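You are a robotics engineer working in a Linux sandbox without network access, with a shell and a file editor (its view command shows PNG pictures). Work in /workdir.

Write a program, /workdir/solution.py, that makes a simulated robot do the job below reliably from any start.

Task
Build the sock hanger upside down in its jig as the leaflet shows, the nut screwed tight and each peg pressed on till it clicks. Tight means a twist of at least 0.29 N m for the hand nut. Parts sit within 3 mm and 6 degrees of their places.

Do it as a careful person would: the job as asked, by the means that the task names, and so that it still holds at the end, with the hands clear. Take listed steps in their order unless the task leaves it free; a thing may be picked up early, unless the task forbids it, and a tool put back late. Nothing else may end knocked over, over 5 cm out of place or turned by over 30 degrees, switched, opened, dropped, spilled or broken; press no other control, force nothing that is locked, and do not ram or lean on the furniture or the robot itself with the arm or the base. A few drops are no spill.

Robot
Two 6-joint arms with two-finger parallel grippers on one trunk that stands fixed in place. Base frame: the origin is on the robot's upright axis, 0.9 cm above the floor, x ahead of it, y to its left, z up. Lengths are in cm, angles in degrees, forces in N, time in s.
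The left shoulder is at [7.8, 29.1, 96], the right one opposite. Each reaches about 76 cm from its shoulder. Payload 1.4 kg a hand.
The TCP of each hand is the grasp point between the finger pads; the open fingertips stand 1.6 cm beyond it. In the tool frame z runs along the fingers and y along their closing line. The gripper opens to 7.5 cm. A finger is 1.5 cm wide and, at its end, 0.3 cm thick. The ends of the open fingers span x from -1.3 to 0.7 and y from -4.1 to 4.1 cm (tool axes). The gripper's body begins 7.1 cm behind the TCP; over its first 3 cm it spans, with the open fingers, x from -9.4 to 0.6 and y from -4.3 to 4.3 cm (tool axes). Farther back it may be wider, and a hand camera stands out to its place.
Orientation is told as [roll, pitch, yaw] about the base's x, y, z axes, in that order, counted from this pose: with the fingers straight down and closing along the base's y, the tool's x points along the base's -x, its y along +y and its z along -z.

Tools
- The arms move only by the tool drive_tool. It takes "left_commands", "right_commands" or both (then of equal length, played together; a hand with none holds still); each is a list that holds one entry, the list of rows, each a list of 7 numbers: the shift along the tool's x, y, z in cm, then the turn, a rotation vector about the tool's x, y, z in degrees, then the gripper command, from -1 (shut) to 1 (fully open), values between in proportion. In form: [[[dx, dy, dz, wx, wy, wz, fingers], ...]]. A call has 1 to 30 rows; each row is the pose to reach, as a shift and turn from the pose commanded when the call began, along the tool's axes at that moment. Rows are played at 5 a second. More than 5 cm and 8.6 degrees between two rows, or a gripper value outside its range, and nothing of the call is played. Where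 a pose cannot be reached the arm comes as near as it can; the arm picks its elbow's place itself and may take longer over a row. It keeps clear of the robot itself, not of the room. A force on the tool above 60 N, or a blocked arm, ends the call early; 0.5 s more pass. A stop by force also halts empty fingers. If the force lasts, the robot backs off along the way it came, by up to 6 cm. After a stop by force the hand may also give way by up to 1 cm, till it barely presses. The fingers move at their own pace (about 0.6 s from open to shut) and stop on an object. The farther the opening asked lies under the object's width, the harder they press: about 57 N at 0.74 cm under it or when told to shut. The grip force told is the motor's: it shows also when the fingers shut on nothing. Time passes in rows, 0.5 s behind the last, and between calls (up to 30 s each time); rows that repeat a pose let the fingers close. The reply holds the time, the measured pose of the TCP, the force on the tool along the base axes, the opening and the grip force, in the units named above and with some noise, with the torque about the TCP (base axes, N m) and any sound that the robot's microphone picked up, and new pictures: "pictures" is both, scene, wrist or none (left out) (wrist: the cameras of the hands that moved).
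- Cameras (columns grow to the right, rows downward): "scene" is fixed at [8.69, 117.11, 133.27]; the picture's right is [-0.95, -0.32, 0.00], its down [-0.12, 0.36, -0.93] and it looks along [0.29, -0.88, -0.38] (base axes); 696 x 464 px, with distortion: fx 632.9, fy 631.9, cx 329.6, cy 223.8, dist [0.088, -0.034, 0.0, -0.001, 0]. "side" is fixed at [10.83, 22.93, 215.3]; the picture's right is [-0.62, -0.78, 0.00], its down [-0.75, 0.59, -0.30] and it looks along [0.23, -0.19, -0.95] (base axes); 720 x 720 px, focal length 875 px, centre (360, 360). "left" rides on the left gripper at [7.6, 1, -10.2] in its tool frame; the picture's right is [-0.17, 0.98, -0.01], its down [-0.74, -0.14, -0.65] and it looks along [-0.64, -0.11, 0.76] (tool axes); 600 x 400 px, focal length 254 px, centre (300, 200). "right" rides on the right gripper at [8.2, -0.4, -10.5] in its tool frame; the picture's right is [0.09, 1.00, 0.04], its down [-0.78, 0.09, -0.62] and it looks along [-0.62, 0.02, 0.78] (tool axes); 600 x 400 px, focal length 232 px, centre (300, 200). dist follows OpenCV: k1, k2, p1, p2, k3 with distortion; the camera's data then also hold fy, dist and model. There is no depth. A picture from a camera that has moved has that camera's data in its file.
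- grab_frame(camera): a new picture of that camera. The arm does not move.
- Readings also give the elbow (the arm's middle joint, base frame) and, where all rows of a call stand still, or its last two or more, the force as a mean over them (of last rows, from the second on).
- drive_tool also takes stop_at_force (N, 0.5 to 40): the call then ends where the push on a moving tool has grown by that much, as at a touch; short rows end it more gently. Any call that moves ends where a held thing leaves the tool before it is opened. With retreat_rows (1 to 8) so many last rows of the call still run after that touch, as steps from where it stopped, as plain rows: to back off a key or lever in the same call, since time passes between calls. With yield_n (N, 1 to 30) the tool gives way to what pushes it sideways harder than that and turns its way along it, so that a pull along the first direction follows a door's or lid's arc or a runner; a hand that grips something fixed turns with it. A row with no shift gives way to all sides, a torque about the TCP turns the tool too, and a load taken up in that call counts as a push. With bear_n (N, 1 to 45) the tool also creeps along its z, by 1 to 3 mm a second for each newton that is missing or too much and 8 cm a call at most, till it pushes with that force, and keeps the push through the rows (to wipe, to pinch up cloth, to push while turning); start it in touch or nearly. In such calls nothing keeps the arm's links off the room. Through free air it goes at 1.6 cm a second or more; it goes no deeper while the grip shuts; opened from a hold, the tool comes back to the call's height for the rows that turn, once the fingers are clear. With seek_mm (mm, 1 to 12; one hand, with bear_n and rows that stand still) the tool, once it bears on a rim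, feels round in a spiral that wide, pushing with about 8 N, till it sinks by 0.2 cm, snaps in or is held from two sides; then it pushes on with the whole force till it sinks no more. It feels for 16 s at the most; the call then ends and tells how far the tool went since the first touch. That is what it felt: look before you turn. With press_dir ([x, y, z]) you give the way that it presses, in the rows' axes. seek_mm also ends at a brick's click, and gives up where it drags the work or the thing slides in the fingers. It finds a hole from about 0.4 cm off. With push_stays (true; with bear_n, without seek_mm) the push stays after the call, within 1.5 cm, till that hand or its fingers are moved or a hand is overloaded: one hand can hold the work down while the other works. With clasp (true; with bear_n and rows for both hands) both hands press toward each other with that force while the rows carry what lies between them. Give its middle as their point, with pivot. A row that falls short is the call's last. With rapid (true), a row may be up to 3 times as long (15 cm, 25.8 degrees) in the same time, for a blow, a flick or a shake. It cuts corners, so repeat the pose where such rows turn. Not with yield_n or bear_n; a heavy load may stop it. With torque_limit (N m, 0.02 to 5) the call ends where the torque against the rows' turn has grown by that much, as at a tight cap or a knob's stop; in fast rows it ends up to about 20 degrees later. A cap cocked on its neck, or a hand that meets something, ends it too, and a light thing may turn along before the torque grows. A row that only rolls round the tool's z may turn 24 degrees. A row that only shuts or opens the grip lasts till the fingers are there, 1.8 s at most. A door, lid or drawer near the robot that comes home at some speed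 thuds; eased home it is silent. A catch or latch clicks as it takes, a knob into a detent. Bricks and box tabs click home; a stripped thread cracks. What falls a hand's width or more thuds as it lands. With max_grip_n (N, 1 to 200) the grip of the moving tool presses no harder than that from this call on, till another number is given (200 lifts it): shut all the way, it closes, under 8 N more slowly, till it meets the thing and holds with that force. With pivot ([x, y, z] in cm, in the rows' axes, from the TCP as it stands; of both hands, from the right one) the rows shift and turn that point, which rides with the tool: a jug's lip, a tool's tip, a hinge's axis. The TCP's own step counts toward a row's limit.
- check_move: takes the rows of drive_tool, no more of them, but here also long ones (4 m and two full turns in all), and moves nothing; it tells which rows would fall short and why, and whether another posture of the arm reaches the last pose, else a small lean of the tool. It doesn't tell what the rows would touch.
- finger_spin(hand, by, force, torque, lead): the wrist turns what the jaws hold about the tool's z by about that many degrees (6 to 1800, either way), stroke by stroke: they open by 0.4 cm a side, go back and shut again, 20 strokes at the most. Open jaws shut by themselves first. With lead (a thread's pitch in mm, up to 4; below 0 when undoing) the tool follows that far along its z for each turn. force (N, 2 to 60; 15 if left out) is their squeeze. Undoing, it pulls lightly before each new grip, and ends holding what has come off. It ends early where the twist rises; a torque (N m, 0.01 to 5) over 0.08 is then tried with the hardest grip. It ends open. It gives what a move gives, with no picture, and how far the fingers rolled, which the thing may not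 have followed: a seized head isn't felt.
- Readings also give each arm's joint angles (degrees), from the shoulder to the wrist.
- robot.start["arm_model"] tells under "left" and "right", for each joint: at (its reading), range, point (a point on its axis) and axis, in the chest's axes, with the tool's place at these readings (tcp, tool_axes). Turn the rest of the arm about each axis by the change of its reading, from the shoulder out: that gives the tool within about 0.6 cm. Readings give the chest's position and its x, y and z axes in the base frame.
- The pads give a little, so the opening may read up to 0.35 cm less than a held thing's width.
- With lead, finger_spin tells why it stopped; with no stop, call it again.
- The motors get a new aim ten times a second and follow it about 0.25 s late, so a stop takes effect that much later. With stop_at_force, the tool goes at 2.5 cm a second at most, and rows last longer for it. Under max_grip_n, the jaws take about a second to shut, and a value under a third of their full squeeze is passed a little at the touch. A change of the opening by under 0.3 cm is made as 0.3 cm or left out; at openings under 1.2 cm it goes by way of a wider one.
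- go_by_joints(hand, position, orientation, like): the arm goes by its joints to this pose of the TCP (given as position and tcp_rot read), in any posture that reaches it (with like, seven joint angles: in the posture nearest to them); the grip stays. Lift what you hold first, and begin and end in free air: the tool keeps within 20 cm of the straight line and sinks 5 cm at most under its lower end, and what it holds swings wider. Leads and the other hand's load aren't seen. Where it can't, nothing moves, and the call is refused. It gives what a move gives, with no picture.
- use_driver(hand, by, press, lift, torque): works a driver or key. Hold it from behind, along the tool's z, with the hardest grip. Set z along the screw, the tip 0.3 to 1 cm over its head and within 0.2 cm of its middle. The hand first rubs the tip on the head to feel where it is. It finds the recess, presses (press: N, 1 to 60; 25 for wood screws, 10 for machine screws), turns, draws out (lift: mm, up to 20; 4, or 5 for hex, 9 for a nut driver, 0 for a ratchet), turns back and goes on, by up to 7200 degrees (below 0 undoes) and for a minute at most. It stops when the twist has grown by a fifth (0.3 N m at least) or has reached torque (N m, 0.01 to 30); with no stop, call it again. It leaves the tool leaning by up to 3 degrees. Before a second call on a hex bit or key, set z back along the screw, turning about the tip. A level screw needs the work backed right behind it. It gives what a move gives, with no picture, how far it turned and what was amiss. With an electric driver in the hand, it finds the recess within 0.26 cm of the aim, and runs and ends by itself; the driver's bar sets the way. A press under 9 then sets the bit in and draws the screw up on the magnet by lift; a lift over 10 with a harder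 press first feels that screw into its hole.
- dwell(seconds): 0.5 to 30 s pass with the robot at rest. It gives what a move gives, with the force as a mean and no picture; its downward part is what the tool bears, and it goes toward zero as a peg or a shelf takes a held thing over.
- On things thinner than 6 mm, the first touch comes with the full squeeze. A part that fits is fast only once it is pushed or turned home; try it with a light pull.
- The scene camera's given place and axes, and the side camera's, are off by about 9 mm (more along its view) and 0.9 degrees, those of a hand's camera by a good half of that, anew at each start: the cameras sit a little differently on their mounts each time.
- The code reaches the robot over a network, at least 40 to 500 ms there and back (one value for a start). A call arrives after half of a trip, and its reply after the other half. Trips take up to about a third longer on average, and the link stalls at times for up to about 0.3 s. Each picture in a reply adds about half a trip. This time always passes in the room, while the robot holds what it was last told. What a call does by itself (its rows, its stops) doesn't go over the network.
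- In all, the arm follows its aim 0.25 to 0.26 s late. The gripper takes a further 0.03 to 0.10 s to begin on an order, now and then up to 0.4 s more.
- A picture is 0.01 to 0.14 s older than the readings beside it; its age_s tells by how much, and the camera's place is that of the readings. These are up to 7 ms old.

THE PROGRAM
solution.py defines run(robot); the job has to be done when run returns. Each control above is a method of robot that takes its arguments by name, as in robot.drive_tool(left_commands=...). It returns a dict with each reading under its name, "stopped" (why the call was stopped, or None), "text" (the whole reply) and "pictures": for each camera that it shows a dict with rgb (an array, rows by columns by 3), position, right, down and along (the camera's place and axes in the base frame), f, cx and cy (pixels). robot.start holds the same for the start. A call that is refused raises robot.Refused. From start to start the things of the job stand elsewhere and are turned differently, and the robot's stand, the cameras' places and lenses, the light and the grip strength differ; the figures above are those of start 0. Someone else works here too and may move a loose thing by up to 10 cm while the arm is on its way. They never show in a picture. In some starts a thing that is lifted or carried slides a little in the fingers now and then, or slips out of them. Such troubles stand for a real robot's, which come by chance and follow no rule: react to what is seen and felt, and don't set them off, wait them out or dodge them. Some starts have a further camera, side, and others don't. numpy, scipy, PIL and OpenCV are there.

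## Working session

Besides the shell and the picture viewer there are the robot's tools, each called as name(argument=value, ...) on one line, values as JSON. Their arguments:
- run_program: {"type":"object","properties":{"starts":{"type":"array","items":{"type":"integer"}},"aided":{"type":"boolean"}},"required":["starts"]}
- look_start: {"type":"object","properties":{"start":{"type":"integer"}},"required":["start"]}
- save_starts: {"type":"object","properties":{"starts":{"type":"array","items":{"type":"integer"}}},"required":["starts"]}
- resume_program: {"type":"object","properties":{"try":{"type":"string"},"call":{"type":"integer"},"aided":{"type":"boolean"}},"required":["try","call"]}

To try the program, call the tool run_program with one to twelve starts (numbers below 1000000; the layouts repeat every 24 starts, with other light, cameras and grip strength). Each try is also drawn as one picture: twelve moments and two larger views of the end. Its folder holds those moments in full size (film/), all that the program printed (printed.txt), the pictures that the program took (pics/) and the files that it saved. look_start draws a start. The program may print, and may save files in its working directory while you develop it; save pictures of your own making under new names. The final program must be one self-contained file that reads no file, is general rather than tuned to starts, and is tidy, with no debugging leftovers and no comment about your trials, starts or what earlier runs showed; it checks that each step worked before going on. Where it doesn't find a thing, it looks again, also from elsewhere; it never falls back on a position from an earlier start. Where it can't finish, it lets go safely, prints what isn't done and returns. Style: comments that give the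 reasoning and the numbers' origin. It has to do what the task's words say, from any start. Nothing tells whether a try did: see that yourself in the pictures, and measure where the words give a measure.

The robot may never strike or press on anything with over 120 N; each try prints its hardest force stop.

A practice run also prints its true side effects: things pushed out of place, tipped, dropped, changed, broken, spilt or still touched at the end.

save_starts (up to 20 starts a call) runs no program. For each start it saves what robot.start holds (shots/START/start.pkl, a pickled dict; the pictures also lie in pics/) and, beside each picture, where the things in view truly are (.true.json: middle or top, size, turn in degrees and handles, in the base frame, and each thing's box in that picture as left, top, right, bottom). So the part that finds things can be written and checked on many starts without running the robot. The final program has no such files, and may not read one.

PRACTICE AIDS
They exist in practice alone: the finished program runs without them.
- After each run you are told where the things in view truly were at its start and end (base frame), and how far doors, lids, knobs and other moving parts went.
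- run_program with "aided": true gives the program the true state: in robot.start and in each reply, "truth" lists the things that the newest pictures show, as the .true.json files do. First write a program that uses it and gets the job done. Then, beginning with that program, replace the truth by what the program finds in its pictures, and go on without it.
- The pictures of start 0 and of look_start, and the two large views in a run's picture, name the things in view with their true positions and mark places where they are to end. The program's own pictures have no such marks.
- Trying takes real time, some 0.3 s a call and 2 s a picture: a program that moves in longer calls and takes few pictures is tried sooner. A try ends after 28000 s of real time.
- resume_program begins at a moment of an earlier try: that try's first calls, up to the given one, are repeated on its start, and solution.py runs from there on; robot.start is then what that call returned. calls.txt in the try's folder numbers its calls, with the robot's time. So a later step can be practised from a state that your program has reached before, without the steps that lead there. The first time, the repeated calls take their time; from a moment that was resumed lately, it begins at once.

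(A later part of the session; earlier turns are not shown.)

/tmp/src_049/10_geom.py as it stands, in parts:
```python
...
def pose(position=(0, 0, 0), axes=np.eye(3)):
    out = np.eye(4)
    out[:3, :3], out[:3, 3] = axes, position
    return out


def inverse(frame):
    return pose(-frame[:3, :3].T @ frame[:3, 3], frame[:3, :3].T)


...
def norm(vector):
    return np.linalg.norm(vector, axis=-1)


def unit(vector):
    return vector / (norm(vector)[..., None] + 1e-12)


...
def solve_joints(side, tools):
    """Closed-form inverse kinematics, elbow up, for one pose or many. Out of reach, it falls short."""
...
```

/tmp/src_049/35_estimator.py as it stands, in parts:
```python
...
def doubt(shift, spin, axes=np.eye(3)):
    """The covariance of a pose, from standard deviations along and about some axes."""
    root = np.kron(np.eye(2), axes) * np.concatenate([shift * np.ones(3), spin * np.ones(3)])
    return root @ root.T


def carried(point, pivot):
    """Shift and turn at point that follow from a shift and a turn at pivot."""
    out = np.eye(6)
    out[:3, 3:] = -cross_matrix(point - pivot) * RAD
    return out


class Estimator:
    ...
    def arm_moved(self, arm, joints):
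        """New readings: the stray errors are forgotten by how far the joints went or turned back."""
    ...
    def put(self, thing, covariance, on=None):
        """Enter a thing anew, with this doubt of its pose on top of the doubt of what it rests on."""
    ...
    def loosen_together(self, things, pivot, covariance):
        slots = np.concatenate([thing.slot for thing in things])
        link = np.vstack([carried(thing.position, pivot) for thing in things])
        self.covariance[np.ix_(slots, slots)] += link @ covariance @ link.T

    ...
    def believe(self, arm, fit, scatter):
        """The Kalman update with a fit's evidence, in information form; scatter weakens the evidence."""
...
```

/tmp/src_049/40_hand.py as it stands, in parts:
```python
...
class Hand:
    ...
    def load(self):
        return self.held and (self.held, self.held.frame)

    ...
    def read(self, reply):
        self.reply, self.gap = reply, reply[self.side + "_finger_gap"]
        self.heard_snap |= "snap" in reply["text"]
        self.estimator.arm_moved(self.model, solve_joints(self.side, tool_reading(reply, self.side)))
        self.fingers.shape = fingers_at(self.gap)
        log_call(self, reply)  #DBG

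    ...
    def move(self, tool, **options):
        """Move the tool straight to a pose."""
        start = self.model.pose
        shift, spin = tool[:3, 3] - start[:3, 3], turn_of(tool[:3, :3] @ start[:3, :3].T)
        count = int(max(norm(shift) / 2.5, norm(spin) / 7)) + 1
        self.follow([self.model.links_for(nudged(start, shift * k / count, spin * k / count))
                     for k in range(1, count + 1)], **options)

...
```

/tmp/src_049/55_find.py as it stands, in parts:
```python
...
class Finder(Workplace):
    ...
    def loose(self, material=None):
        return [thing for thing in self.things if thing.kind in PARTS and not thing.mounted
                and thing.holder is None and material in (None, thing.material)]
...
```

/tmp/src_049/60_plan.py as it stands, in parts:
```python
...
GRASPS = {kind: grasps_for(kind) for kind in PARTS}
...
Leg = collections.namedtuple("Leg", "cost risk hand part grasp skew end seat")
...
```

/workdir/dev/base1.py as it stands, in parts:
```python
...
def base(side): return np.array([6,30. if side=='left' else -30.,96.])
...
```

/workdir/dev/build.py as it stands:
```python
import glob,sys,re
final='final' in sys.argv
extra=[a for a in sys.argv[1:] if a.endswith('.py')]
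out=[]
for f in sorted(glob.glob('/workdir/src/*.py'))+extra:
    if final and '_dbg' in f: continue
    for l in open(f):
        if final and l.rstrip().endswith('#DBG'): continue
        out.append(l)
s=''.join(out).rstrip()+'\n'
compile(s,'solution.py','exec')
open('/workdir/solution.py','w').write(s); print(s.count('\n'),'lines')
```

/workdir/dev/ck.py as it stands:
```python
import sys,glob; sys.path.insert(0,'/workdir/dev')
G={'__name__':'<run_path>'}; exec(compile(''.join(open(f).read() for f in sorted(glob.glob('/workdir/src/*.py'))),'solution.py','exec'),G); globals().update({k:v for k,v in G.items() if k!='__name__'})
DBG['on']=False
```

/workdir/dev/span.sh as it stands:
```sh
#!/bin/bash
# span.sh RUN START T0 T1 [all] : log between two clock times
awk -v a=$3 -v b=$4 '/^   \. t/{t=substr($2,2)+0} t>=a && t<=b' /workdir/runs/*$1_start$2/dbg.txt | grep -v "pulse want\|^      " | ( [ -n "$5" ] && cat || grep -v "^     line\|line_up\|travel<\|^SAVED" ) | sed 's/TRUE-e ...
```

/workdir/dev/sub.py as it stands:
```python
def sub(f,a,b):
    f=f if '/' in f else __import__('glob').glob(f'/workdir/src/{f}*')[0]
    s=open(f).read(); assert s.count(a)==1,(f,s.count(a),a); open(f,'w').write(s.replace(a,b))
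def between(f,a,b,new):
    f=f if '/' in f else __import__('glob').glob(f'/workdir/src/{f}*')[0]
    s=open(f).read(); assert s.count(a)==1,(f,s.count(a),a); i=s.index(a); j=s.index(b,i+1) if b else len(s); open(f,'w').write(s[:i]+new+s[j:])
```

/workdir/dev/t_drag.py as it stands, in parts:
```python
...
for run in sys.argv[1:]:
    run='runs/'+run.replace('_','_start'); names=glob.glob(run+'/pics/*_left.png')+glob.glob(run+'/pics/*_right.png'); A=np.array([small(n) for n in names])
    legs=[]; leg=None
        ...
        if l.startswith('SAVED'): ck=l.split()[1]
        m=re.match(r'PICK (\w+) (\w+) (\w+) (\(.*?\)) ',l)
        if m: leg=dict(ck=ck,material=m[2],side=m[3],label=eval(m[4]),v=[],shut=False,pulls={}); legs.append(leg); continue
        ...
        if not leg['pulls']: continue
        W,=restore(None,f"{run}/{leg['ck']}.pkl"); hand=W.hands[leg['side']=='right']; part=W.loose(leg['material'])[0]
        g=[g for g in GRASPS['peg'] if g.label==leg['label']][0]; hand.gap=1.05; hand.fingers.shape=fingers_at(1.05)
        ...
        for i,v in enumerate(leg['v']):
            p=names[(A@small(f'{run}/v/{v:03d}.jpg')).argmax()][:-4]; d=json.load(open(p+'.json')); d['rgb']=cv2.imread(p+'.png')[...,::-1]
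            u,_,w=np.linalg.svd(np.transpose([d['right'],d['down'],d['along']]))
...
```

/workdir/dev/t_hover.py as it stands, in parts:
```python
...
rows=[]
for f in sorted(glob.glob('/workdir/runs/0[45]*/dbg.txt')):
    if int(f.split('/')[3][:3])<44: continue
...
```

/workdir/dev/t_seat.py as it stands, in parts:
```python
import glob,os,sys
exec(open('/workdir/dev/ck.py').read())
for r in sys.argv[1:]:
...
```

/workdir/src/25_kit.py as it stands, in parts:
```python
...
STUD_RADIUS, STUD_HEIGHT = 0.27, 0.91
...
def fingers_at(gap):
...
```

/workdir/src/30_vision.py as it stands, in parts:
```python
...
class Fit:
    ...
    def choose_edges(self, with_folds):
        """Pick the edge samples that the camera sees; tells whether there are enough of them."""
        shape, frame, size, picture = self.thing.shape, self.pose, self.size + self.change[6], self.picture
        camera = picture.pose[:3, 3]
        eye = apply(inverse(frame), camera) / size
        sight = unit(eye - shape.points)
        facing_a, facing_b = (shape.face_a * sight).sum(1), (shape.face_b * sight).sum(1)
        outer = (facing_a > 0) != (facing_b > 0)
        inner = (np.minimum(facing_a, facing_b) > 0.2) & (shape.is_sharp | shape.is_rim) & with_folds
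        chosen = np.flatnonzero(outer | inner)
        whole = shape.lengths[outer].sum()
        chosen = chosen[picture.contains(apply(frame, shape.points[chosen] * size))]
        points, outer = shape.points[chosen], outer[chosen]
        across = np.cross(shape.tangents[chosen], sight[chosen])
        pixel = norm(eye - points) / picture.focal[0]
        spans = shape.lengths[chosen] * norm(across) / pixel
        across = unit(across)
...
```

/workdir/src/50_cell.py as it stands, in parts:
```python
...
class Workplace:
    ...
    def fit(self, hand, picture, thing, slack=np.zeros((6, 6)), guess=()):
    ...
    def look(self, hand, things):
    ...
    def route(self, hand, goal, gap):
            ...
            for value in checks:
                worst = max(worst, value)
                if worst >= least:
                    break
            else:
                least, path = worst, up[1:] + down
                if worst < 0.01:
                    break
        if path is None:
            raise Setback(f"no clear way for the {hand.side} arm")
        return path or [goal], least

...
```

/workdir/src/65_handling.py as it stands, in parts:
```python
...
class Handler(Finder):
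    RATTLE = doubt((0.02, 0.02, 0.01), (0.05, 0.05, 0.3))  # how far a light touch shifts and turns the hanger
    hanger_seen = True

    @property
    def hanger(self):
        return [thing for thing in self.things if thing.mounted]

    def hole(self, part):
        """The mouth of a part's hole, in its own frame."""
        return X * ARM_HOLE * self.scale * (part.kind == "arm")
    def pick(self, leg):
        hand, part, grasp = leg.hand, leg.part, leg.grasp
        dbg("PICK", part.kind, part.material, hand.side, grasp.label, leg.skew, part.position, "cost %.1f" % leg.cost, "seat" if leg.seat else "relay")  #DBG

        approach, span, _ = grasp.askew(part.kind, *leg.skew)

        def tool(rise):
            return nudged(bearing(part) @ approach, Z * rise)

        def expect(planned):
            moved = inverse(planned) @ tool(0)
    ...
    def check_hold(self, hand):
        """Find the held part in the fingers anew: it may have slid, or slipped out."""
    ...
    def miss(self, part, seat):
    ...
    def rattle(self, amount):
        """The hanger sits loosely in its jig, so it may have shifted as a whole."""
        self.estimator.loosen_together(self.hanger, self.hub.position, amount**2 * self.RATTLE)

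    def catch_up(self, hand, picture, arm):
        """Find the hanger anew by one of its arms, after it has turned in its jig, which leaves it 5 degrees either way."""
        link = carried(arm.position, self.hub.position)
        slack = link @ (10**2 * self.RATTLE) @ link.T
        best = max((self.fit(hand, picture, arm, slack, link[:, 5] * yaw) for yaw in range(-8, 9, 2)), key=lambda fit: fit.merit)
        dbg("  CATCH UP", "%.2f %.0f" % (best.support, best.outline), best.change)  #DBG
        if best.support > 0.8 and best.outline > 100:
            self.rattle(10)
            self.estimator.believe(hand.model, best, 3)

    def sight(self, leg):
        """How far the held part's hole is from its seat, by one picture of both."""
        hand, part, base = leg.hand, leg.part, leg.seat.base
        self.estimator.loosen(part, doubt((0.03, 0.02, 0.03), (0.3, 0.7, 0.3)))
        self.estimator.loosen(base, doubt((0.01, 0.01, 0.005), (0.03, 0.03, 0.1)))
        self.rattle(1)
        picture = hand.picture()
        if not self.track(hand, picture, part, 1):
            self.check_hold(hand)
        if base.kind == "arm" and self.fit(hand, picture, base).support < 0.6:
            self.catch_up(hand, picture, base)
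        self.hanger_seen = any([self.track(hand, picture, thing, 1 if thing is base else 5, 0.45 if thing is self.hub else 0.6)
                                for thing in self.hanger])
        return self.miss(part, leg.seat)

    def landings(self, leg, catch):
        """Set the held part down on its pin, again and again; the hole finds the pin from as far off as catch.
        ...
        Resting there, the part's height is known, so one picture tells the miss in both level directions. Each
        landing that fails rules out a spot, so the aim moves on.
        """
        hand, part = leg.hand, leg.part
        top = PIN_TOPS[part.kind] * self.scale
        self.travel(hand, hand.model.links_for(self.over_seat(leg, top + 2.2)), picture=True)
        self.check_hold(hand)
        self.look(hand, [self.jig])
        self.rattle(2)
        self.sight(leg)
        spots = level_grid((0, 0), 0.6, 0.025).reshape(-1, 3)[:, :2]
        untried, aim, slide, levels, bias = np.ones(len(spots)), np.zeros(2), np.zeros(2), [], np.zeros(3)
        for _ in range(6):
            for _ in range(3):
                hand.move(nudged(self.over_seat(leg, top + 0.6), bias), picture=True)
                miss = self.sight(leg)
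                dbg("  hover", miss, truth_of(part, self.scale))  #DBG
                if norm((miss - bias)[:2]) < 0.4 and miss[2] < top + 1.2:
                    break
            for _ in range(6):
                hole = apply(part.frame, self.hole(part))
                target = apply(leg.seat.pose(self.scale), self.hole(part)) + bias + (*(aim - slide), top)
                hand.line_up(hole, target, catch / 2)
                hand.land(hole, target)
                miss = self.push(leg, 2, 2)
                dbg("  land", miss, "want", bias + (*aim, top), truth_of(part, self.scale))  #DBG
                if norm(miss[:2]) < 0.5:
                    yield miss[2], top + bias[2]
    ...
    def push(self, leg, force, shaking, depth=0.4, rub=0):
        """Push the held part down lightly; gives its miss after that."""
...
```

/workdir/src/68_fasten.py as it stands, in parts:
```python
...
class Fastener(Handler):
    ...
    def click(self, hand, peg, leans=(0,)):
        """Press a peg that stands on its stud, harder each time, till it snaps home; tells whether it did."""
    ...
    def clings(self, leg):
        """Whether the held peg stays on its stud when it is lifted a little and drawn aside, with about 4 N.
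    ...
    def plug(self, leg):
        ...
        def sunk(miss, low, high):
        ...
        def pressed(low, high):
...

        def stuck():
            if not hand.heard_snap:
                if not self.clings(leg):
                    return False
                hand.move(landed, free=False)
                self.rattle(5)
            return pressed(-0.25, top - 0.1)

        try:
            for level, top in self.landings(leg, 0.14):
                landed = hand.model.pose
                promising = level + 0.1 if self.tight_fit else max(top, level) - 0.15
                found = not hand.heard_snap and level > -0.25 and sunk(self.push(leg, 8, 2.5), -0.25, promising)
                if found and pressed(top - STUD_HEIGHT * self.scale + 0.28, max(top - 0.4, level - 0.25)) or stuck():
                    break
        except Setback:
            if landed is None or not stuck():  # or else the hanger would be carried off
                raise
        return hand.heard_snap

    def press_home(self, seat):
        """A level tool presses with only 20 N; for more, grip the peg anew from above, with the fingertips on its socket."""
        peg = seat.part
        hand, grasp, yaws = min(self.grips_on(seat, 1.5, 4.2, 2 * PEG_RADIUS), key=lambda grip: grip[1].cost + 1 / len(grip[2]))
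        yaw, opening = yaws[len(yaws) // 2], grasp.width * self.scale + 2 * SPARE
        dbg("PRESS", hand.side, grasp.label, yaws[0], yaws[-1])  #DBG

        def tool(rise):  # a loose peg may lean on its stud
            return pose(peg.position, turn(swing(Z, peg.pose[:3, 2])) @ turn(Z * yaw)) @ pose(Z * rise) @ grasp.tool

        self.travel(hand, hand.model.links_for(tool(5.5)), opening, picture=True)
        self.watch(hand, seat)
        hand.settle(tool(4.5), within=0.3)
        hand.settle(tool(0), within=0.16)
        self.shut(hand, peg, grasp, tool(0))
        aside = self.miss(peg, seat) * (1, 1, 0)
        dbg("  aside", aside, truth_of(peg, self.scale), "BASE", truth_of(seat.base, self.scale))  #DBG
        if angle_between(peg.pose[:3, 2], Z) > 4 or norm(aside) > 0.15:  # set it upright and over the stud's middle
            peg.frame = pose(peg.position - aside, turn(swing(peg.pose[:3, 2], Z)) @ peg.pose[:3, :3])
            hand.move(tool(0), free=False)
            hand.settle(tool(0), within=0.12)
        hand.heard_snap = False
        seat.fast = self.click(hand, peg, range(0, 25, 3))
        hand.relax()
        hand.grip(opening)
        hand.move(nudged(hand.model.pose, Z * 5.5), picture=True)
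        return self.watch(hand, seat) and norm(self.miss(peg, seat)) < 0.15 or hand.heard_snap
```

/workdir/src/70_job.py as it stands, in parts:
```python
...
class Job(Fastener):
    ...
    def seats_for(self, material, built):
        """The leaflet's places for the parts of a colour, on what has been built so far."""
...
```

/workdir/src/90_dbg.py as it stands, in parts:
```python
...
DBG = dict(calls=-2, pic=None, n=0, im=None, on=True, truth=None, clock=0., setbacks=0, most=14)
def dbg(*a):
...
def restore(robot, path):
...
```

```bash
cd /workdir && cat > /tmp/e2.py <<'EOF'
exec(open('/workdir/dev/sub.py').read())
sub('30','''        inner = (np.minimum(facing_a, facing_b) > 0.2)''','''        if self.thing.holder is None and UNDER:  # an underside lies in the shade and shows no colour, so its far edge can't be told
            outer &= np.where(facing_a[:, None] > 0, shape.face_a, shape.face_b) @ frame[2, :3] > -0.9
        inner = (np.minimum(facing_a, facing_b) > 0.2)''')
sub('65','''        if base.kind == "arm" and self.fit(hand, picture, base).support < 0.6:
            self.catch_up(hand, picture, base)
''','')
between('65','    def catch_up','    def sight','''    def catch_up(self, hand, arm):
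        """If an arm doesn't show where it was, see whether the hanger has turned: the jig leaves it 5 degrees either way."""
        picture, link = hand.picture(), carried(arm.position, self.hub.position)
        if self.fit(hand, picture, arm).support < 0.6:
            play = doubt(0.05, (0.1, 0.1, 3))
            fits = [self.fit(hand, picture, arm, link @ play @ link.T, link[:, 5] * yaw) for yaw in range(-8, 9, 2)]
            best = max(fits, key=lambda fit: fit.merit)
            dbg("  CATCH UP", "%.2f %.0f" % (best.support, best.outline), best.change)  #DBG
            if best.support > 0.8 and best.outline > 100:
                self.estimator.loosen_together(self.hanger, self.hub.position, play)
                self.estimator.believe(hand.model, best, 3)

''')
sub('65','''amount**2 * self.RATTLE)''','''amount**2 * doubt((0.02, 0.02, 0.01), (0.05, 0.05, 0.3)))''')
sub('65','''    RATTLE = doubt((0.02, 0.02, 0.01), (0.05, 0.05, 0.3))  # how far a light touch shifts and turns the hanger
''','')
sub('65','''        self.rattle(2)
        self.sight(leg)
''','''        self.rattle(2)
        if leg.seat.base.kind == "arm":
            self.catch_up(hand, leg.seat.base)
        self.sight(leg)
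''')
EOF
python /tmp/e2.py && cat > dev/t_under.py <<'EOF'
# replay the sights of peg legs that ended on the stud; the last miss should be about 0 sideways
exec(open('/workdir/dev/ck.py').read())
import json,re,os
def small(p):
    a=cv2.resize(cv2.imread(p,0),(150,100),interpolation=cv2.INTER_AREA).astype('f4').ravel(); a-=a.mean(); return a/np.linalg.norm(a)
for run in sys.argv[1:]:
    run='runs/'+run.replace('_','_start'); names=glob.glob(run+'/pics/*_left.png')+glob.glob(run+'/pics/*_right.png'); A=np.array([small(n) for n in names])
    legs=[]; leg=None
    for l in open(run+'/dbg.txt'):
        if l.startswith('SAVED'): ck=l.split()[1]
        m=re.match(r'PICK (\w+) (\w+) (\w+) (\(.*?\)) ',l)
        if m: leg=dict(ck=ck,kind=m[1],material=m[2],side=m[3],label=eval(m[4]),v=[],shut=False,ok=False,seat=l.split()[-1]=='seat'); legs.append(leg); continue
        if leg and 'let_go' in l: leg['ok']=True
        if l.startswith('SETBACK') or 'let_go' in l: leg=None
        if not leg: continue
        if '<shut' in l: leg['shut']=True
        m=re.match(r'      v(\d+) ',l)
        if m and leg['shut'] and int(m[1]) not in leg['v']: leg['v'].append(int(m[1]))
    for leg in legs:
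        if not(leg['ok'] and leg['seat'] and leg['material'] in('blue','yellow') and leg['label'][3]<20): continue
        ps=[names[(A@small(f'{run}/v/{v:03d}.jpg')).argmax()][:-4] for v in leg['v']]; ps=list(dict.fromkeys(ps)); out=[]
        for G['UNDER'] in (False,True):
            W,=restore(None,f"{run}/{leg['ck']}.pkl"); hand=W.hands[leg['side']=='right']
            if not W.loose(leg['material']): break
            part=W.loose(leg['material'])[0]; part.kind='peg'
            g=[g for g in GRASPS[leg['kind']] if g.label==leg['label']][0]; hand.gap=1.05; hand.fingers.shape=fingers_at(1.05)
            part.frame,part.holder,hand.held=inverse(g.tool),hand.model,part; W.estimator.put(part,doubt((0.15,0.07,0.15),(2,4,2)))
            seats=W.seats.get(leg['material']) or W.seats_for(leg['material'],W.seats); sup=[]
            for i,p in enumerate(ps):
                d=json.load(open(p+'.json')); d['rgb']=cv2.imread(p+'.png')[...,::-1]
                u,_,w=np.linalg.svd(np.transpose([d['right'],d['down'],d['along']]))
                W.estimator.arm_moved(hand.model,solve_joints(hand.side,pose(d['position'],u@w)@inverse(hand.model.bracket))); hand.reply=dict(hand.reply,pictures={hand.side:d})
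                seat=min(seats,key=lambda s:norm(W.miss(part,s))); L=Leg(0,0,hand,part,g,0,0,seat)
                try:
                    if i<2: W.check_hold(hand)
                    if i==1: W.look(hand,[W.jig]); W.rattle(2); W.catch_up(hand,seat.base)
                    if i: sup.append(W.fit(hand,hand.picture(),seat.base).support); miss=W.sight(L)
                except Setback as e: continue
            ray=unit((part.position-hand.model.camera[:3,3])*(1,1,0))
            out.append('range %5.2f side %5.2f z %.2f sup %.2f'%(miss@ray,np.cross(ray,miss)[2],miss[2],np.mean(sup)))
        print(run[5:],leg['material'][0],leg['side'][0],'%3d'%leg['label'][3],'%2d'%len(ps),' | '.join(out),flush=True)
EOF
(python dev/t_under.py 051_61 051_62 051_65 051_66 051_72 051_73 051_74 051_75 > /tmp/u1.txt 2>&1 &) ; python dev/t_under.py $(ls -d runs/049* | sed 's/runs.//; s/start//') > /tmp/u2.txt 2>&1; sleep 5; cat /tmp/u1.txt /tmp/u2.txt | awk '$6!=$15 || $12!=$21'
```

```text
(no output)
```

```bash
cd /workdir && cat /tmp/u1.txt /tmp/u2.txt; pgrep -f t_under
```

```text
051_start61 y r -12 13 range  0.28 side  0.03 z 0.51 sup 0.88 | range  0.31 side  0.01 z 0.57 sup 0.93
051_start61 y l -12 16 range -0.25 side -0.08 z 0.39 sup 0.72 | range -0.18 side -0.05 z 0.41 sup 0.74
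051_start61 y l -12  6 range  0.27 side  0.04 z 0.63 sup 0.67 | range  0.28 side  0.04 z 0.64 sup 0.78
051_start61 b l -12  5 range  0.07 side -0.05 z 0.61 sup 0.87 | range  0.10 side  0.01 z 0.67 sup 0.72
051_start61 b r -32  7 range  0.26 side -0.00 z 0.49 sup 0.77 | range  0.26 side -0.00 z 0.50 sup 0.77
051_start62 y r -24  5 range  0.17 side -0.02 z 0.47 sup 0.69 | range  0.17 side -0.02 z 0.47 sup 0.69
051_start62 y r -12  5 range  0.21 side  0.00 z 0.61 sup 0.78 | range  0.17 side -0.02 z 0.61 sup 0.92
051_start62 y r -12  6 range  0.24 side  0.01 z 0.54 sup 0.79 | range  0.24 side  0.01 z 0.54 sup 0.94
051_start62 y r -24  8 range -0.04 side -0.01 z 0.44 sup 0.85 | range -0.04 side -0.01 z 0.44 sup 0.85
051_start62 b r -12  6 range  0.10 side -0.03 z 0.12 sup 0.76 | range  0.11 side -0.03 z 0.13 sup 0.91
051_start62 b r -12  5 range -0.03 side -0.09 z 0.56 sup 0.77 | range  0.28 side -0.34 z 0.65 sup 0.78
051_start62 b r -12  6 range  0.13 side  0.00 z 0.64 sup 0.82 | range  0.13 side  0.00 z 0.64 sup 0.92
051_start62 b r -24 11 range -0.19 side  0.03 z 0.46 sup 0.81 | range -0.19 side  0.03 z 0.46 sup 0.81
051_start65 y r -12  5 range  0.16 side -0.01 z 0.56 sup 0.78 | range  0.17 side -0.01 z 0.56 sup 0.90
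051_start65 y r -24  5 range -0.03 side -0.01 z 0.04 sup 0.66 | range -0.03 side -0.02 z 0.04 sup 0.66
051_start65 y r -24  6 range  0.17 side -0.04 z 0.52 sup 0.94 | range  0.16 side -0.04 z 0.52 sup 0.93
051_start65 b r -24 31 range -0.22 side -0.01 z 0.35 sup 0.92 | range -0.39 side  0.00 z 0.33 sup 0.97
051_start65 b r -12  5 range  0.08 side  0.03 z 0.04 sup 0.77 | range  0.10 side  0.03 z 0.05 sup 0.96
051_start66 y l -12  6 range  0.08 side  0.01 z 0.32 sup 0.86 | range  0.07 side  0.01 z 0.32 sup 0.94
051_start72 y l -12  6 range  0.14 side -0.01 z 0.03 sup 0.89 | range  0.11 side  0.00 z 0.07 sup 0.95
051_start72 y r -24  5 range  0.36 side  0.02 z 0.21 sup 0.94 | range  0.35 side  0.03 z 0.20 sup 0.95
051_start72 y r -24  5 range  0.07 side  0.01 z 0.21 sup 0.85 | range  0.07 side  0.02 z 0.20 sup 0.83
051_start72 b l -12  7 range  0.01 side -0.05 z 0.50 sup 0.75 | range  0.24 side -0.00 z 0.60 sup 0.93
051_start72 b r -24  6 range  0.42 side  0.13 z 0.72 sup 0.75 | range  0.40 side  0.15 z 0.68 sup 0.74
051_start73 y r -24  6 range  0.15 side -0.01 z 0.46 sup 0.50 | range  0.17 side -0.03 z 0.47 sup 0.50
051_start73 b r -12  7 range  0.33 side -0.02 z 0.62 sup 0.58 | range  0.42 side -0.02 z 0.62 sup 0.78
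051_start73 b r -12  7 range  0.01 side  0.00 z 0.46 sup 0.54 | range  0.07 side  0.01 z 0.50 sup 0.80
051_start73 b r -12  6 range  0.26 side  0.01 z 0.57 sup 0.89 | range  0.23 side  0.01 z 0.56 sup 0.91
051_start74 b l -12 10 range  0.09 side -0.01 z 0.58 sup 0.78 | range  0.11 side -0.00 z 0.59 sup 0.92
051_start74 b r -12  6 range  0.20 side -0.12 z 0.59 sup 0.75 | range  0.13 side -0.01 z 0.53 sup 0.91
051_start75 y r -12  5 range  0.20 side  0.00 z 0.54 sup 0.81 | range  0.18 side -0.00 z 0.59 sup 0.89
051_start75 y l -12  5 range  0.19 side  0.02 z 0.58 sup 0.86 | range  0.17 side  0.01 z 0.59 sup 0.92
051_start75 y r -12  9 range  0.34 side -0.07 z 0.93 sup 0.58 | range  0.35 side -0.02 z 0.93 sup 0.64
051_start75 y l -12 10 range -0.02 side  0.19 z 0.45 sup 0.58 | range -0.08 side -0.04 z 0.45 sup 0.63
051_start75 b r -12  6 range  0.32 side  0.05 z 0.75 sup 0.90 | range  0.33 side  0.03 z 0.77 sup 0.97
051_start75 b r -12  5 range  0.18 side -0.04 z 0.85 sup 0.94 | range  0.18 side -0.02 z 0.86 sup 0.94
051_start75 b l -24  6 range  0.03 side -0.00 z 0.48 sup 0.89 | range  0.03 side -0.00 z 0.48 sup 0.89
049_start57 y r -24  5 range  0.22 side  0.09 z 0.08 sup 0.60 | range  0.17 side  0.17 z 0.07 sup 0.60
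049_start57 y r -12  5 range -0.08 side  0.06 z 0.07 sup 0.66 | range -0.07 side  0.06 z 0.07 sup 0.92
049_start57 y r -24 10 range -0.07 side  0.01 z 0.06 sup 0.90 | range -0.07 side  0.01 z 0.06 sup 0.90
049_start57 b l -12  6 range  0.03 side -0.02 z 0.06 sup 0.96 | range  0.01 side -0.02 z 0.06 sup 0.95
049_start57 b r -12  5 range  0.16 side  0.14 z 0.63 sup 0.62 | range  0.13 side  0.06 z 0.92 sup 0.70
049_start57 b l -12  5 range  0.02 side -0.05 z 0.02 sup 0.93 | range  0.05 side -0.05 z 0.03 sup 0.94
049_start59 y r -12  6 range  0.26 side -0.03 z 0.51 sup 0.71 | range  0.16 side  0.04 z 0.18 sup 0.75
049_start59 y l -12  7 range -0.06 side  0.03 z 0.44 sup 0.64 | range  0.01 side  0.04 z 0.46 sup 0.76
049_start59 y r -24  6 range  0.31 side -0.04 z 0.52 sup 0.62 | range  0.26 side -0.06 z 0.45 sup 0.62
049_start59 b r -12  5 range  0.14 side  0.01 z 0.62 sup 0.75 | range  0.16 side  0.01 z 0.63 sup 0.91
049_start59 b r -24  5 range  0.19 side  0.03 z 0.60 sup 0.91 | range  0.19 side  0.03 z 0.60 sup 0.91
049_start59 b l -24  6 range  0.42 side  0.01 z 0.62 sup 0.79 | range  0.43 side  0.01 z 0.62 sup 0.79
049_start60 y r -32  6 range  0.21 side -0.09 z 0.77 sup 0.81 | range  0.21 side -0.09 z 0.77 sup 0.81
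049_start60 y r -12  7 range  0.34 side -0.01 z 0.91 sup 0.79 | range  0.34 side -0.00 z 0.92 sup 0.82
049_start60 y r -12  6 range  0.15 side -0.02 z 0.61 sup 0.81 | range  0.19 side -0.03 z 0.79 sup 0.79
049_start60 b l -12  6 range  0.09 side -0.07 z 0.55 sup 0.84 | range  0.18 side -0.01 z 0.62 sup 0.92
049_start60 b r -24  6 range  0.13 side  0.06 z 0.77 sup 0.70 | range  0.13 side  0.06 z 0.77 sup 0.71
049_start60 b r -12  6 range  0.18 side  0.01 z 0.63 sup 0.84 | range  0.21 side  0.02 z 0.65 sup 0.85
049_start62 y r -24  5 range  0.33 side -0.00 z 0.95 sup 0.83 | range  0.34 side -0.00 z 0.95 sup 0.84
049_start62 y r -12  5 range  0.26 side -0.02 z 0.62 sup 0.72 | range  0.25 side -0.02 z 0.62 sup 0.94
049_start62 y r -24  9 range  0.09 side  0.01 z 0.54 sup 0.96 | range  0.09 side  0.01 z 0.54 sup 0.96
049_start63 y r -24  5 range  0.07 side -0.07 z 0.02 sup 0.70 | range -0.02 side  0.05 z 0.00 sup 0.70
049_start63 y r -24  5 range -0.04 side  0.01 z 0.04 sup 0.91 | range  0.02 side  0.04 z 0.04 sup 0.91
049_start63 y r  12  5 range -0.04 side  0.01 z 0.40 sup 0.73 | range -0.04 side  0.01 z 0.40 sup 0.73
049_start63 b r -32  6 range  0.04 side  0.01 z 0.50 sup 0.92 | range  0.04 side  0.01 z 0.50 sup 0.92
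049_start63 b r -12  5 range  0.07 side -0.00 z 0.52 sup 0.85 | range  0.07 side -0.00 z 0.53 sup 0.92
049_start63 b r -12  5 range  0.19 side  0.01 z 0.11 sup 0.91 | range  0.18 side  0.01 z 0.11 sup 0.93
049_start64 y r -12  5 range  0.29 side -0.05 z 0.55 sup 0.88 | range  0.22 side -0.02 z 0.58 sup 0.91
049_start64 b r -12  6 range  0.22 side  0.03 z 0.43 sup 0.82 | range  0.40 side  0.04 z 0.31 sup 0.95
049_start64 b l -12 10 range  0.24 side  0.12 z 0.54 sup 0.75 | range  0.46 side  0.02 z 0.61 sup 0.81
049_start64 b l -12  5 range  0.25 side  0.00 z 0.44 sup 0.92 | range  0.21 side  0.01 z 0.42 sup 0.94
049_start65 y r -12  5 range  0.08 side -0.05 z 0.89 sup 0.68 | range  0.14 side -0.07 z 0.90 sup 0.90
049_start65 y r -32 25 range  0.34 side -0.40 z 0.35 sup 0.53 | range  0.34 side -0.40 z 0.35 sup 0.51
049_start65 y r -24  6 range  0.17 side -0.03 z 0.52 sup 0.82 | range  0.17 side -0.03 z 0.52 sup 0.82
049_start65 b r -12  5 range  0.09 side  0.06 z 0.43 sup 0.69 | range  0.03 side  0.01 z 0.58 sup 0.97
049_start65 b l -12  5 range  0.12 side  0.02 z 0.36 sup 0.88 | range  0.04 side -0.01 z 0.42 sup 0.95
049_start65 b r -12  5 range -0.14 side  0.03 z 0.01 sup 0.71 | range -0.16 side  0.03 z -0.00 sup 0.96
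049_start66 y l -24 11 range -0.20 side  0.03 z 0.50 sup 0.91 | range -0.20 side  0.03 z 0.50 sup 0.91
049_start66 b r -12  6 range -0.00 side -0.08 z 0.41 sup 0.58 | range  0.10 side -0.02 z 0.47 sup 0.92
049_start66 b l -12 12 range  0.11 side  0.10 z 0.92 sup 0.82 | range  0.10 side  0.10 z 0.92 sup 0.84
049_start66 b l -12  8 range -0.02 side  0.03 z 0.41 sup 0.70 | range  0.25 side  0.12 z 0.73 sup 0.64
049_start66 b r -12  6 
049_start67 y r -24  7 range  0.17 side -0.01 z 0.47 sup 0.29 | range  0.16 side -0.01 z 0.47 sup 0.29
049_start67 b l -24  5 range -0.24 side  0.16 z 0.59 sup 0.62 | range -0.23 side  0.01 z 0.58 sup 0.62
049_start67 b r -12  5 range  0.09 side  0.02 z 0.64 sup 0.70 | range  0.16 side  0.02 z 0.67 sup 0.74
```

```bash
cd /workdir && sed "s/^for run in sys.argv\[1:\]:/G['dbg']=lambda *a: print(*a) if 'CATCH' in str(a[0]) else None\nfor run in sys.argv[1:]:/; s/if i: sup.append(W.fit(hand,hand.picture(),seat.base).support); miss=W.sight(L)/if i: f=W.fit(hand,hand.picture(),seat.base); sup.append(f.support); miss=W.sight(L); os.environ.get('V') and leg['material']=='blue' and print('     ',p[-9:],'%.2f %.0f'%(f.support,f.outline),f.change,miss)/" dev/t_under.py > /tmp/tu.py; (V=1 python /tmp/tu.py 051_62 | sed -n '16,28p' > /tmp/u3.txt &) ; python /tmp/tu.py 049_65 049_66 049_67 051_65 051_73 051_75 | grep -A1 CATCH; cat /tmp/u3.txt
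```

```text
  CATCH UP 0.70 265 [ 0.42 -0.38 -0.2   0.63  0.07  3.64 -0.  ]
  CATCH UP 0.70 265 [ 0.42 -0.38 -0.2   0.63  0.07  3.64 -0.  ]
049_start65 y r -24  6 range  0.17 side -0.03 z 0.52 sup 0.82 | range  0.17 side -0.03 z 0.52 sup 0.82
--
  CATCH UP 0.59 312 [-0.05  0.2  -0.03  0.12  0.13  1.   -0.  ]
  CATCH UP 0.59 312 [-0.05  0.2  -0.03  0.12  0.13  1.   -0.  ]
049_start66 y l -24 11 range -0.20 side  0.03 z 0.50 sup 0.91 | range -0.20 side  0.03 z 0.50 sup 0.91
--
  CATCH UP 0.37 574 [-0.63  0.62  0.56 -2.14  2.36 -4.55 -0.  ]
  CATCH UP 0.37 574 [-0.63  0.62  0.56 -2.14  2.36 -4.55 -0.  ]
049_start66 b l -12  8 range -0.02 side  0.03 z 0.41 sup 0.70 | range  0.25 side  0.12 z 0.73 sup 0.64
--
  CATCH UP 0.65 351 [-0.24  0.07  0.05  0.68 -0.55  0.9  -0.  ]
  CATCH UP 0.65 351 [-0.24  0.07  0.05  0.68 -0.55  0.9  -0.  ]
051_start75 y l -12 10 range -0.02 side  0.19 z 0.45 sup 0.58 | range -0.08 side -0.04 z 0.45 sup 0.63
      758_right 0.87 351 [-0.03 -0.09  0.22 -0.31 -0.46 -0.72  0.  ] [ 0.17 -0.28  2.7 ]
      759_right 0.84 215 [-0.15  0.07 -0.13  0.04  0.27  0.1  -0.  ] [ 0.21 -0.23  1.59]
      764_right 0.64 201 [-0.07  0.07 -0.    0.1   0.17  0.19 -0.  ] [ 0.1  -0.11  0.81]
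      765_right 0.71 187 [-0.14  0.08 -0.13  0.06  0.41  0.25 -0.  ] [ 0.06 -0.08  0.56]
      758_right 0.87 351 [-0.03 -0.09  0.22 -0.31 -0.46 -0.72  0.  ] [ 0.17 -0.28  2.7 ]
      759_right 0.85 201 [-0.15  0.07 -0.13  0.05  0.25  0.11 -0.  ] [ 0.21 -0.24  1.59]
      764_right 0.67 186 [-0.07  0.06 -0.01  0.09  0.16  0.17 -0.  ] [0.4  0.03 0.89]
      765_right 0.73 187 [-0.07  0.03 -0.14  0.06  0.38  0.21 -0.  ] [0.44 0.04 0.65]
051_start62 b r -12  5 range -0.03 side -0.09 z 0.56 sup 0.77 | range  0.28 side -0.34 z 0.65 sup 0.78
      803_right 0.95 410 [ 0.06  0.16  0.18  0.43 -0.02  0.45 -0.  ] [-0.28 -0.3   2.56]
      804_right 0.89 286 [-0.05  0.07  0.02  0.09  0.    0.14  0.  ] [ 0.1  -0.24  1.4 ]
      808_right 0.77 282 [-0.03 -0.06 -0.11 -0.47 -0.15 -0.09  0.  ] [0.03 0.1  0.88]
      809_right 0.71 279 [-0.09 -0.03 -0.17 -0.43  0.1   0.03  0.  ] [0.07 0.07 0.64]
```

```bash
cd /workdir && sed "s/^for run in sys.argv\[1:\]:/ob=Estimator.believe\ndef nb(self,arm,fit,sc):\n    if globals().get('p','')[-9:-6] in ('759','764'): print('        ',G['UNDER'],p[-9:],fit.thing.kind,fit.thing.material,'%.2f %.0f %.2f sur %.1f'%(fit.support,fit.outline,fit.shown,fit.surprise),fit.change,sc)\n    ob(self,arm,fit,sc)\nEstimator.believe=nb\nfor run in sys.argv[1:]:/" dev/t_under.py > /tmp/tu.py; python /tmp/tu.py 051_62 | grep "^    "
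```

```text
         False 759_right peg blue 0.85 110 0.44 sur 0.3 [ 0.01  0.02  0.01  0.21 -0.19  0.18 -0.  ] 1
         False 759_right hub white 0.58 59 0.26 sur 2.6 [-0.18  0.02 -0.09  0.05  0.36 -0.05 -0.  ] 5
         False 759_right arm teal 0.84 211 0.50 sur 1.2 [-0.03  0.02 -0.03  0.02  0.02 -0.06 -0.  ] 1
         False 759_right peg yellow 0.90 147 0.83 sur 1.3 [ 0.    0.02  0.   -0.14  0.31  0.29 -0.  ] 5
         False 759_right disc orange 0.70 60 0.46 sur 0.6 [-0.01 -0.   -0.01 -0.03  0.01  0.07 -0.  ] 5
         False 759_right peg yellow 0.85 99 0.76 sur 1.1 [-0.06 -0.02 -0.01 -0.02 -0.05  0.13 -0.  ] 5
         False 759_right nut dark 0.95 61 0.65 sur 0.4 [-0.01 -0.    0.01 -0.01 -0.    0.05 -0.  ] 5
         False 764_right peg blue 0.81 102 0.41 sur 0.5 [-0.   -0.    0.01  0.29 -0.19  0.    0.  ] 1
         False 764_right arm teal 0.64 198 0.48 sur 1.5 [-0.04  0.06 -0.    0.1   0.15  0.27 -0.  ] 1
         False 764_right peg yellow 0.77 144 0.83 sur 5.8 [ 0.28  0.12  0.08 -0.07 -0.17  1.17 -0.  ] 5
         False 764_right disc orange 0.71 60 0.46 sur 0.6 [ 0.01  0.    0.01  0.03 -0.05 -0.01  0.  ] 5
         False 764_right peg yellow 0.73 91 0.70 sur 3.1 [ 0.16  0.05  0.01  0.    0.26 -1.   -0.  ] 5
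         False 764_right nut dark 0.87 57 0.62 sur 1.7 [ 0.03  0.01  0.02  0.01 -0.03 -0.05  0.  ] 5
         True 759_right peg blue 0.87 110 0.44 sur 0.4 [ 0.01  0.02  0.01  0.25 -0.22  0.21 -0.  ] 1
         True 759_right hub white 0.64 53 0.33 sur 2.6 [-0.18  0.02 -0.09  0.05  0.36 -0.05 -0.  ] 5
         True 759_right arm teal 0.85 198 0.84 sur 1.2 [-0.03  0.02 -0.03  0.02  0.02 -0.05 -0.  ] 1
         True 759_right peg yellow 0.90 146 0.99 sur 1.3 [-0.    0.02 -0.   -0.15  0.33  0.29 -0.  ] 5
         True 759_right disc orange 0.70 60 0.92 sur 0.7 [-0.01 -0.   -0.01 -0.03  0.01  0.07 -0.  ] 5
         True 759_right peg yellow 0.88 96 0.87 sur 1.1 [-0.06 -0.01 -0.01 -0.02 -0.06  0.12 -0.  ] 5
         True 759_right nut dark 0.95 61 0.96 sur 0.4 [-0.01 -0.    0.01 -0.   -0.    0.05 -0.  ] 5
         True 764_right peg blue 0.75 102 0.41 sur 0.4 [-0.    0.    0.01  0.21 -0.16 -0.09 -0.  ] 1
         True 764_right arm teal 0.66 186 0.81 sur 1.6 [-0.07  0.07 -0.    0.1   0.16  0.2  -0.  ] 1
         True 764_right peg yellow 0.69 87 0.78 sur 3.8 [ 0.21  0.08  0.02  0.03  0.26 -1.16 -0.  ] 5
```

```bash
cd /workdir && cat > /tmp/e3.py <<'EOF'
exec(open('/workdir/dev/sub.py').read())
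sub('30',''' is None and UNDER:''',''' is None:''')
sub('65','''                if norm((miss - bias)[:2]) < 0.4 and miss[2] < top + 1.2:
                    break
''','''                if norm((miss - bias)[:2]) < 0.4 and top - 0.3 < miss[2] < top + 1.2:
                    break
            if miss[2] < top - 0.3:  # it doesn't come up, so the pin holds it, wherever the pictures have put that
                self.rattle(10)
                return
''')
between('68','        def stuck():','    def press_home','''        def stuck():
            if hand.heard_snap or not self.clings(leg):
                return hand.heard_snap
            hand.move(landed, free=False)
            self.rattle(5)
            return True

        try:
            for level, top in self.landings(leg, 0.14):
                landed = hand.model.pose
                promising = level + 0.1 if self.tight_fit else max(top, level) - 0.15
                found = not hand.heard_snap and level > -0.25 and sunk(self.push(leg, 8, 2.5), -0.25, promising)
                if found and pressed(top - STUD_HEIGHT * self.scale + 0.28, max(top - 0.4, level - 0.25)):
                    break
                if stuck() and pressed(-0.25, top - 0.1):
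                    break
        except Setback:
            if landed is None or not stuck():  # or else the hanger would be carried off
                raise
            self.click(hand, peg)
        return hand.heard_snap

''')
EOF
python /tmp/e3.py && python dev/build.py && dev/span.sh 051 61 1845 2080 | grep -v "^ \. \|^ press\|CATCH" | cut -c1-170 | head -60; dev/span.sh 051 62 1059 1125 | grep -v "pulse" | cut -c1-190 | head -50
```

```text
2876 lines
 hover [0.19 -0.25 1.5 ] T [0.67 -0.36 0.29] tilt 11/1 foot [85.0, 90.8]
 land [0.08 0.11 0.96] want [0. 0. 0.94] T [0.71 -0.35 0.36] tilt 9/3 foot [84.5, 90.3]
 drag [-0.01 -0.02 0.09] 0.80
 pull [-0.58 1.74 1.02] T [0.81 -0.35 0.21] tilt 8/4 foot [84.6, 90.3] BASE TRUE-est [0.62 -0.12 0.25] tilt 0/1 yaw -103.0/-103 foot [82.4, 84.6]
 hover [0.16 0.3 1.63] T [0.75 -0.35 0.28] tilt 12/1 foot [85.1, 90.9]
 land [0.07 0.06 0.97] want [-0.03 -0.02 0.96] T [0.73 -0.36 0.34] tilt 12/1 foot [84.5, 90.3]
 drag [-0.03 -0.06 0.06] 0.92
 pull [-0.48 1.62 1.3 ] T [0.75 -0.36 0.27] tilt 12/1 foot [84.8, 90.6] BASE TRUE-est [0.67 -0.06 0.26] tilt 0/1 yaw -103.0/-103 foot [82.4, 84.6]
 hover [0.19 -0.03 1.57] T [0.74 -0.4 0.24] tilt 13/1 foot [85.0, 90.8]
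 land [-0.13 -0.43 -0.01] want [-0.05 -0.05 0.96] T [0.75 -0.38 0.31] tilt 13/2 foot [83.5, 89.3]
 sink [-0.09 -0.37 -0.15] T [0.71 -0.5 0.44] tilt 12/1 foot [83.5, 89.3]
 unpressed [-0.15 -0.44 -0.04] T [0.79 -0.42 0.33] tilt 12/1 foot [83.5, 89.3]
 drag [-0.01 -0.03 -0.04] 0.80
 pull [-0.3 0.8 1.07] T [0.78 -0.43 0.24] tilt 12/0 foot [84.6, 90.3] BASE TRUE-est [0.66 -0.08 0.24] tilt 0/1 yaw -104.0/-104 foot [82.4, 84.6]
 hover [0.02 0.05 1.56] T [0.81 -0.42 0.22] tilt 12/0 foot [85.0, 90.8]
 land [0. -0.39 -0.03] want [-0.05 -0.05 0.96] T [0.67 -0.38 0.3 ] tilt 13/2 foot [83.5, 89.3]
 sink [0.04 -0.33 -0.17] T [0.66 -0.42 0.45] tilt 12/1 foot [83.5, 89.3]
 unpressed [-0.04 -0.38 -0.04] T [0.77 -0.34 0.32] tilt 12/1 foot [83.5, 89.3]
 drag [-0.05 -0.04 -0.2 ] 0.81
 pull [0.26 -0.13 0.89] T [0.77 -0.43 0.29] tilt 13/0 foot [84.2, 90.0] BASE TRUE-est [0.73 -0.16 0.23] tilt 0/1 yaw -105.0/-106 foot [82.4, 84.6]
 drag [-0.05 -0.05 -0.19] 0.85
 pull [0.28 -0.18 0.68] T [0.77 -0.38 0.38] tilt 14/1 foot [84.1, 89.9] BASE TRUE-est [0.7 -0.21 0.22] tilt 0/1 yaw -106.0/-106 foot [82.4, 84.6]
 sink [0.68 -0.48 -0.01] T [0.8 -0.18 0.28] tilt 13/1 foot [83.5, 89.3]
 unpressed [0.69 -0.3 -0.09] T [0.74 -0.28 0.4 ] tilt 13/1 foot [83.5, 89.3]
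 hover [-0.03 -0.22 1.31] T [0.76 -0.4 0.34] tilt 13/1 foot [84.9, 90.7]
 land [-0.05 -0.13 0.71] want [-0.05 -0.05 0.96] T [0.76 -0.35 0.43] tilt 13/0 foot [84.4, 90.2]
 drag [-0.14 0.02 -0.1 ] 0.46
 pull [-0.13 -0.29 0.5 ] T [0.83 -0.39 0.36] tilt 14/1 foot [84.0, 89.8] BASE TRUE-est [0.68 -0.26 0.32] tilt 0/1 yaw -107.0/-107 foot [82.4, 84.6]
 sink [0.28 -0.22 0.94] T [0.8 -0.32 0.32] tilt 13/0 foot [84.4, 90.2]
 unpressed [0.18 -0.76 -0.02] T [0.83 -0.35 0.43] tilt 15/3 foot [83.5, 89.3]
 hover [0.02 -0.17 1.52] T [0.84 -0.36 0.35] tilt 14/1 foot [84.9, 90.8]
 land [-0.07 0.08 0.99] want [-0.08 0.02 0.96] T [0.82 -0.47 0.38] tilt 12/0 foot [84.5, 90.3]
 drag [-0.03 -0.05 0.06] 0.88
 pull [-0.49 1.62 1.76] T [0.78 -0.42 0.28] tilt 12/2 foot [85.2, 91.0] BASE TRUE-est [0.73 -0.14 0.34] tilt 0/1 yaw -108.0/-108 foot [82.4, 84.6]
 drag [-0.14 -0.02 0.21] 0.75
 pull [-0.96 2.94 2.55] T [0.8 -0.42 0.24] tilt 12/2 foot [86.1, 92.0] BASE TRUE-est [0.66 -0.13 0.34] tilt 0/1 yaw -108.0/-107 foot [82.4, 84.6]
SETBACK the peg did not find its pin
 felt [0.13 -0.08 -0.25] [-5.1, -2.2, 6.6]
 laid True T [0.78 0.09 0.07] tilt 93/93 foot [74.2, 76.2]
PICK peg blue right (2.85, -0.47, 180, 34) (0, 0) [46.01 -25.19 75.27] cost 1.5 seat
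 at grasp err [0.07 0.07 -0.05] T [0.78 0.06 0.06] tilt 93/93 foot [74.2, 76.2]
 lifted gap 1.09 T [0.73 -0.02 0.04] tilt 93/93 foot [77.8, 79.8]
 hover [0.05 0.07 1.46] T [0.6 -0.06 0.1 ] tilt 1/1 foot [84.9, 90.5]
 . t1059.0 l move<press_home [35.31 3.46 91.89] lag [0.2 -1.9 -1. 1.2 -0. 0.4] F [-0.8, 0.0, -5.1] gap 4.21 
PICK peg yellow right (2.6, 0.15, 180, 12) (-10, -15) [20. -31.85 74.85] cost 20.1 relay
 . t1080.2 r move<settle [19.95 -35.03 78.16] lag [0.4 1.1 0.6 -1.5 1.2 -0. ] F [-0.2, -3.1, 4.2] gap 3.48 
SETBACK the right arm stopped: out of reach
 . t1082.3 r resync<relax<recover<persist [20.05 -34.9 78.04] lag [0.1 0.1 -0. 0. 0. 0. ] F [-1.1, -0.2, -0.2] gap 3.48 
 . t1083.2 r relax<recover<persist [20.06 -34.94 78.04] lag [0. -0.2 -0.1 -0.1 -0. 0.1] F [-0.9, 0.1, -0.8] gap 3.48 
 . t1084.5 r grip<recover<persist [20.06 -34.94 78.04] lag [0. -0.2 -0.1 -0.1 -0. 0.1] F [0.6, 1.1, -0.4] gap 4.79 
 . t1086.0 r move<recover [20.04 -34.94 81.5 ] lag [0.2 -1.1 -1.2 1.5 0.1 0.8] F [-1.1, -1.2, -5.2] gap 4.79 
PICK peg yellow right (2.6, 0.15, 180, 0) (-20, -15) [19.82 -31.73 74.85] cost 21.9 relay
SETBACK the right arm stopped: stopped in row 13 (right hand): the force on the tool passed its limit at 70 N (the readings are from after the stop) (hand on the robot's body); the commanded
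 . t1096.9 r resync<relax<recover<persist [18.48 -34.43 86.11] lag [-0.1 0. 0. -0.4 0. 0. ] F [0.6, 1.7, 2.7] gap 3.99 ['stops so far: 1, the hardest at 70 N']
 . t1097.8 r relax<recover<persist [18.48 -34.43 86.12] lag [-0.2 -0.1 -0.2 -0.1 -0. 0. ] F [-0.5, 0.2, 1.6] gap 3.99 ['stops so far: 1, the hardest at 70 N']
 . t1099.2 r grip<recover<persist [18.58 -34.49 86.16] lag [-0.1 -0.1 -0. -0.1 0.1 0.1] F [0.7, -1.3, -0.5] gap 5.29 ['stops so far: 1, the hardest at 70 N']
 . t1100.7 r move<recover [18.57 -34.49 89.69] lag [-0.1 -0.9 -1.1 1.4 0. -0.1] F [0.6, 0.6, -4.7] gap 5.29 ['stops so far: 1, the hardest at 70 N']
PICK peg yellow right (2.6, 0.15, 0, 24) (0, -15) [19.82 -31.73 74.85] cost 19.6 relay
 . t1117.8 r move<settle [20.14 -34.08 78.05] lag [0.6 0.8 0.6 -1.4 -1.3 0.9] F [0.4, -1.4, 3.4] gap 2.98 ['stops so far: 1, the hardest at 70 N']
 . t1120.0 r scoop<pick [19.93 -34. 75.99] lag [0.4 1.2 0.7 -2.4 0.9 0.8] F [-2.2, -2.1, 11.4] gap 2.97 ['stops so far: 1, the hardest at 70 N']
 scoop err [-0.04 0.06 -0.58]
 . t1121.1 r grip<scoop<pick [20.16 -34.05 75.88] lag [0.4 1.1 0.6 -1.6 0.9 0.7] F [1.5, -1.5, 6.5] gap 1.96 ['stops so far: 1, the hardest at 70 N']
 scoop err [0.19 0.02 -0.7 ]
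 at grasp err [0. 0. 0.] T [-0.14 -0.17 -0.01] tilt 93/93 foot [73.8, 75.7]
 . t1122.4 r grip<shut<scoop [20.29 -34.06 75.83] lag [0.3 1. 0.7 -1.4 1. 0.5] F [-0.5, -2.9, 7.0] gap 1.09 ['stops so far: 1, the hardest at 70 N']
 . t1123.9 r move<pick [20.4 -34.09 79.27] lag [0.1 -1.1 -1.1 1.8 0.3 0.2] F [-0.1, 0.3, -5.0] gap 1.09 ['stops so far: 1, the hardest at 70 N']
 lifted gap 1.09 T [-0.24 -0.01 0.22] tilt 91/93 foot [77.3, 79.4]
```

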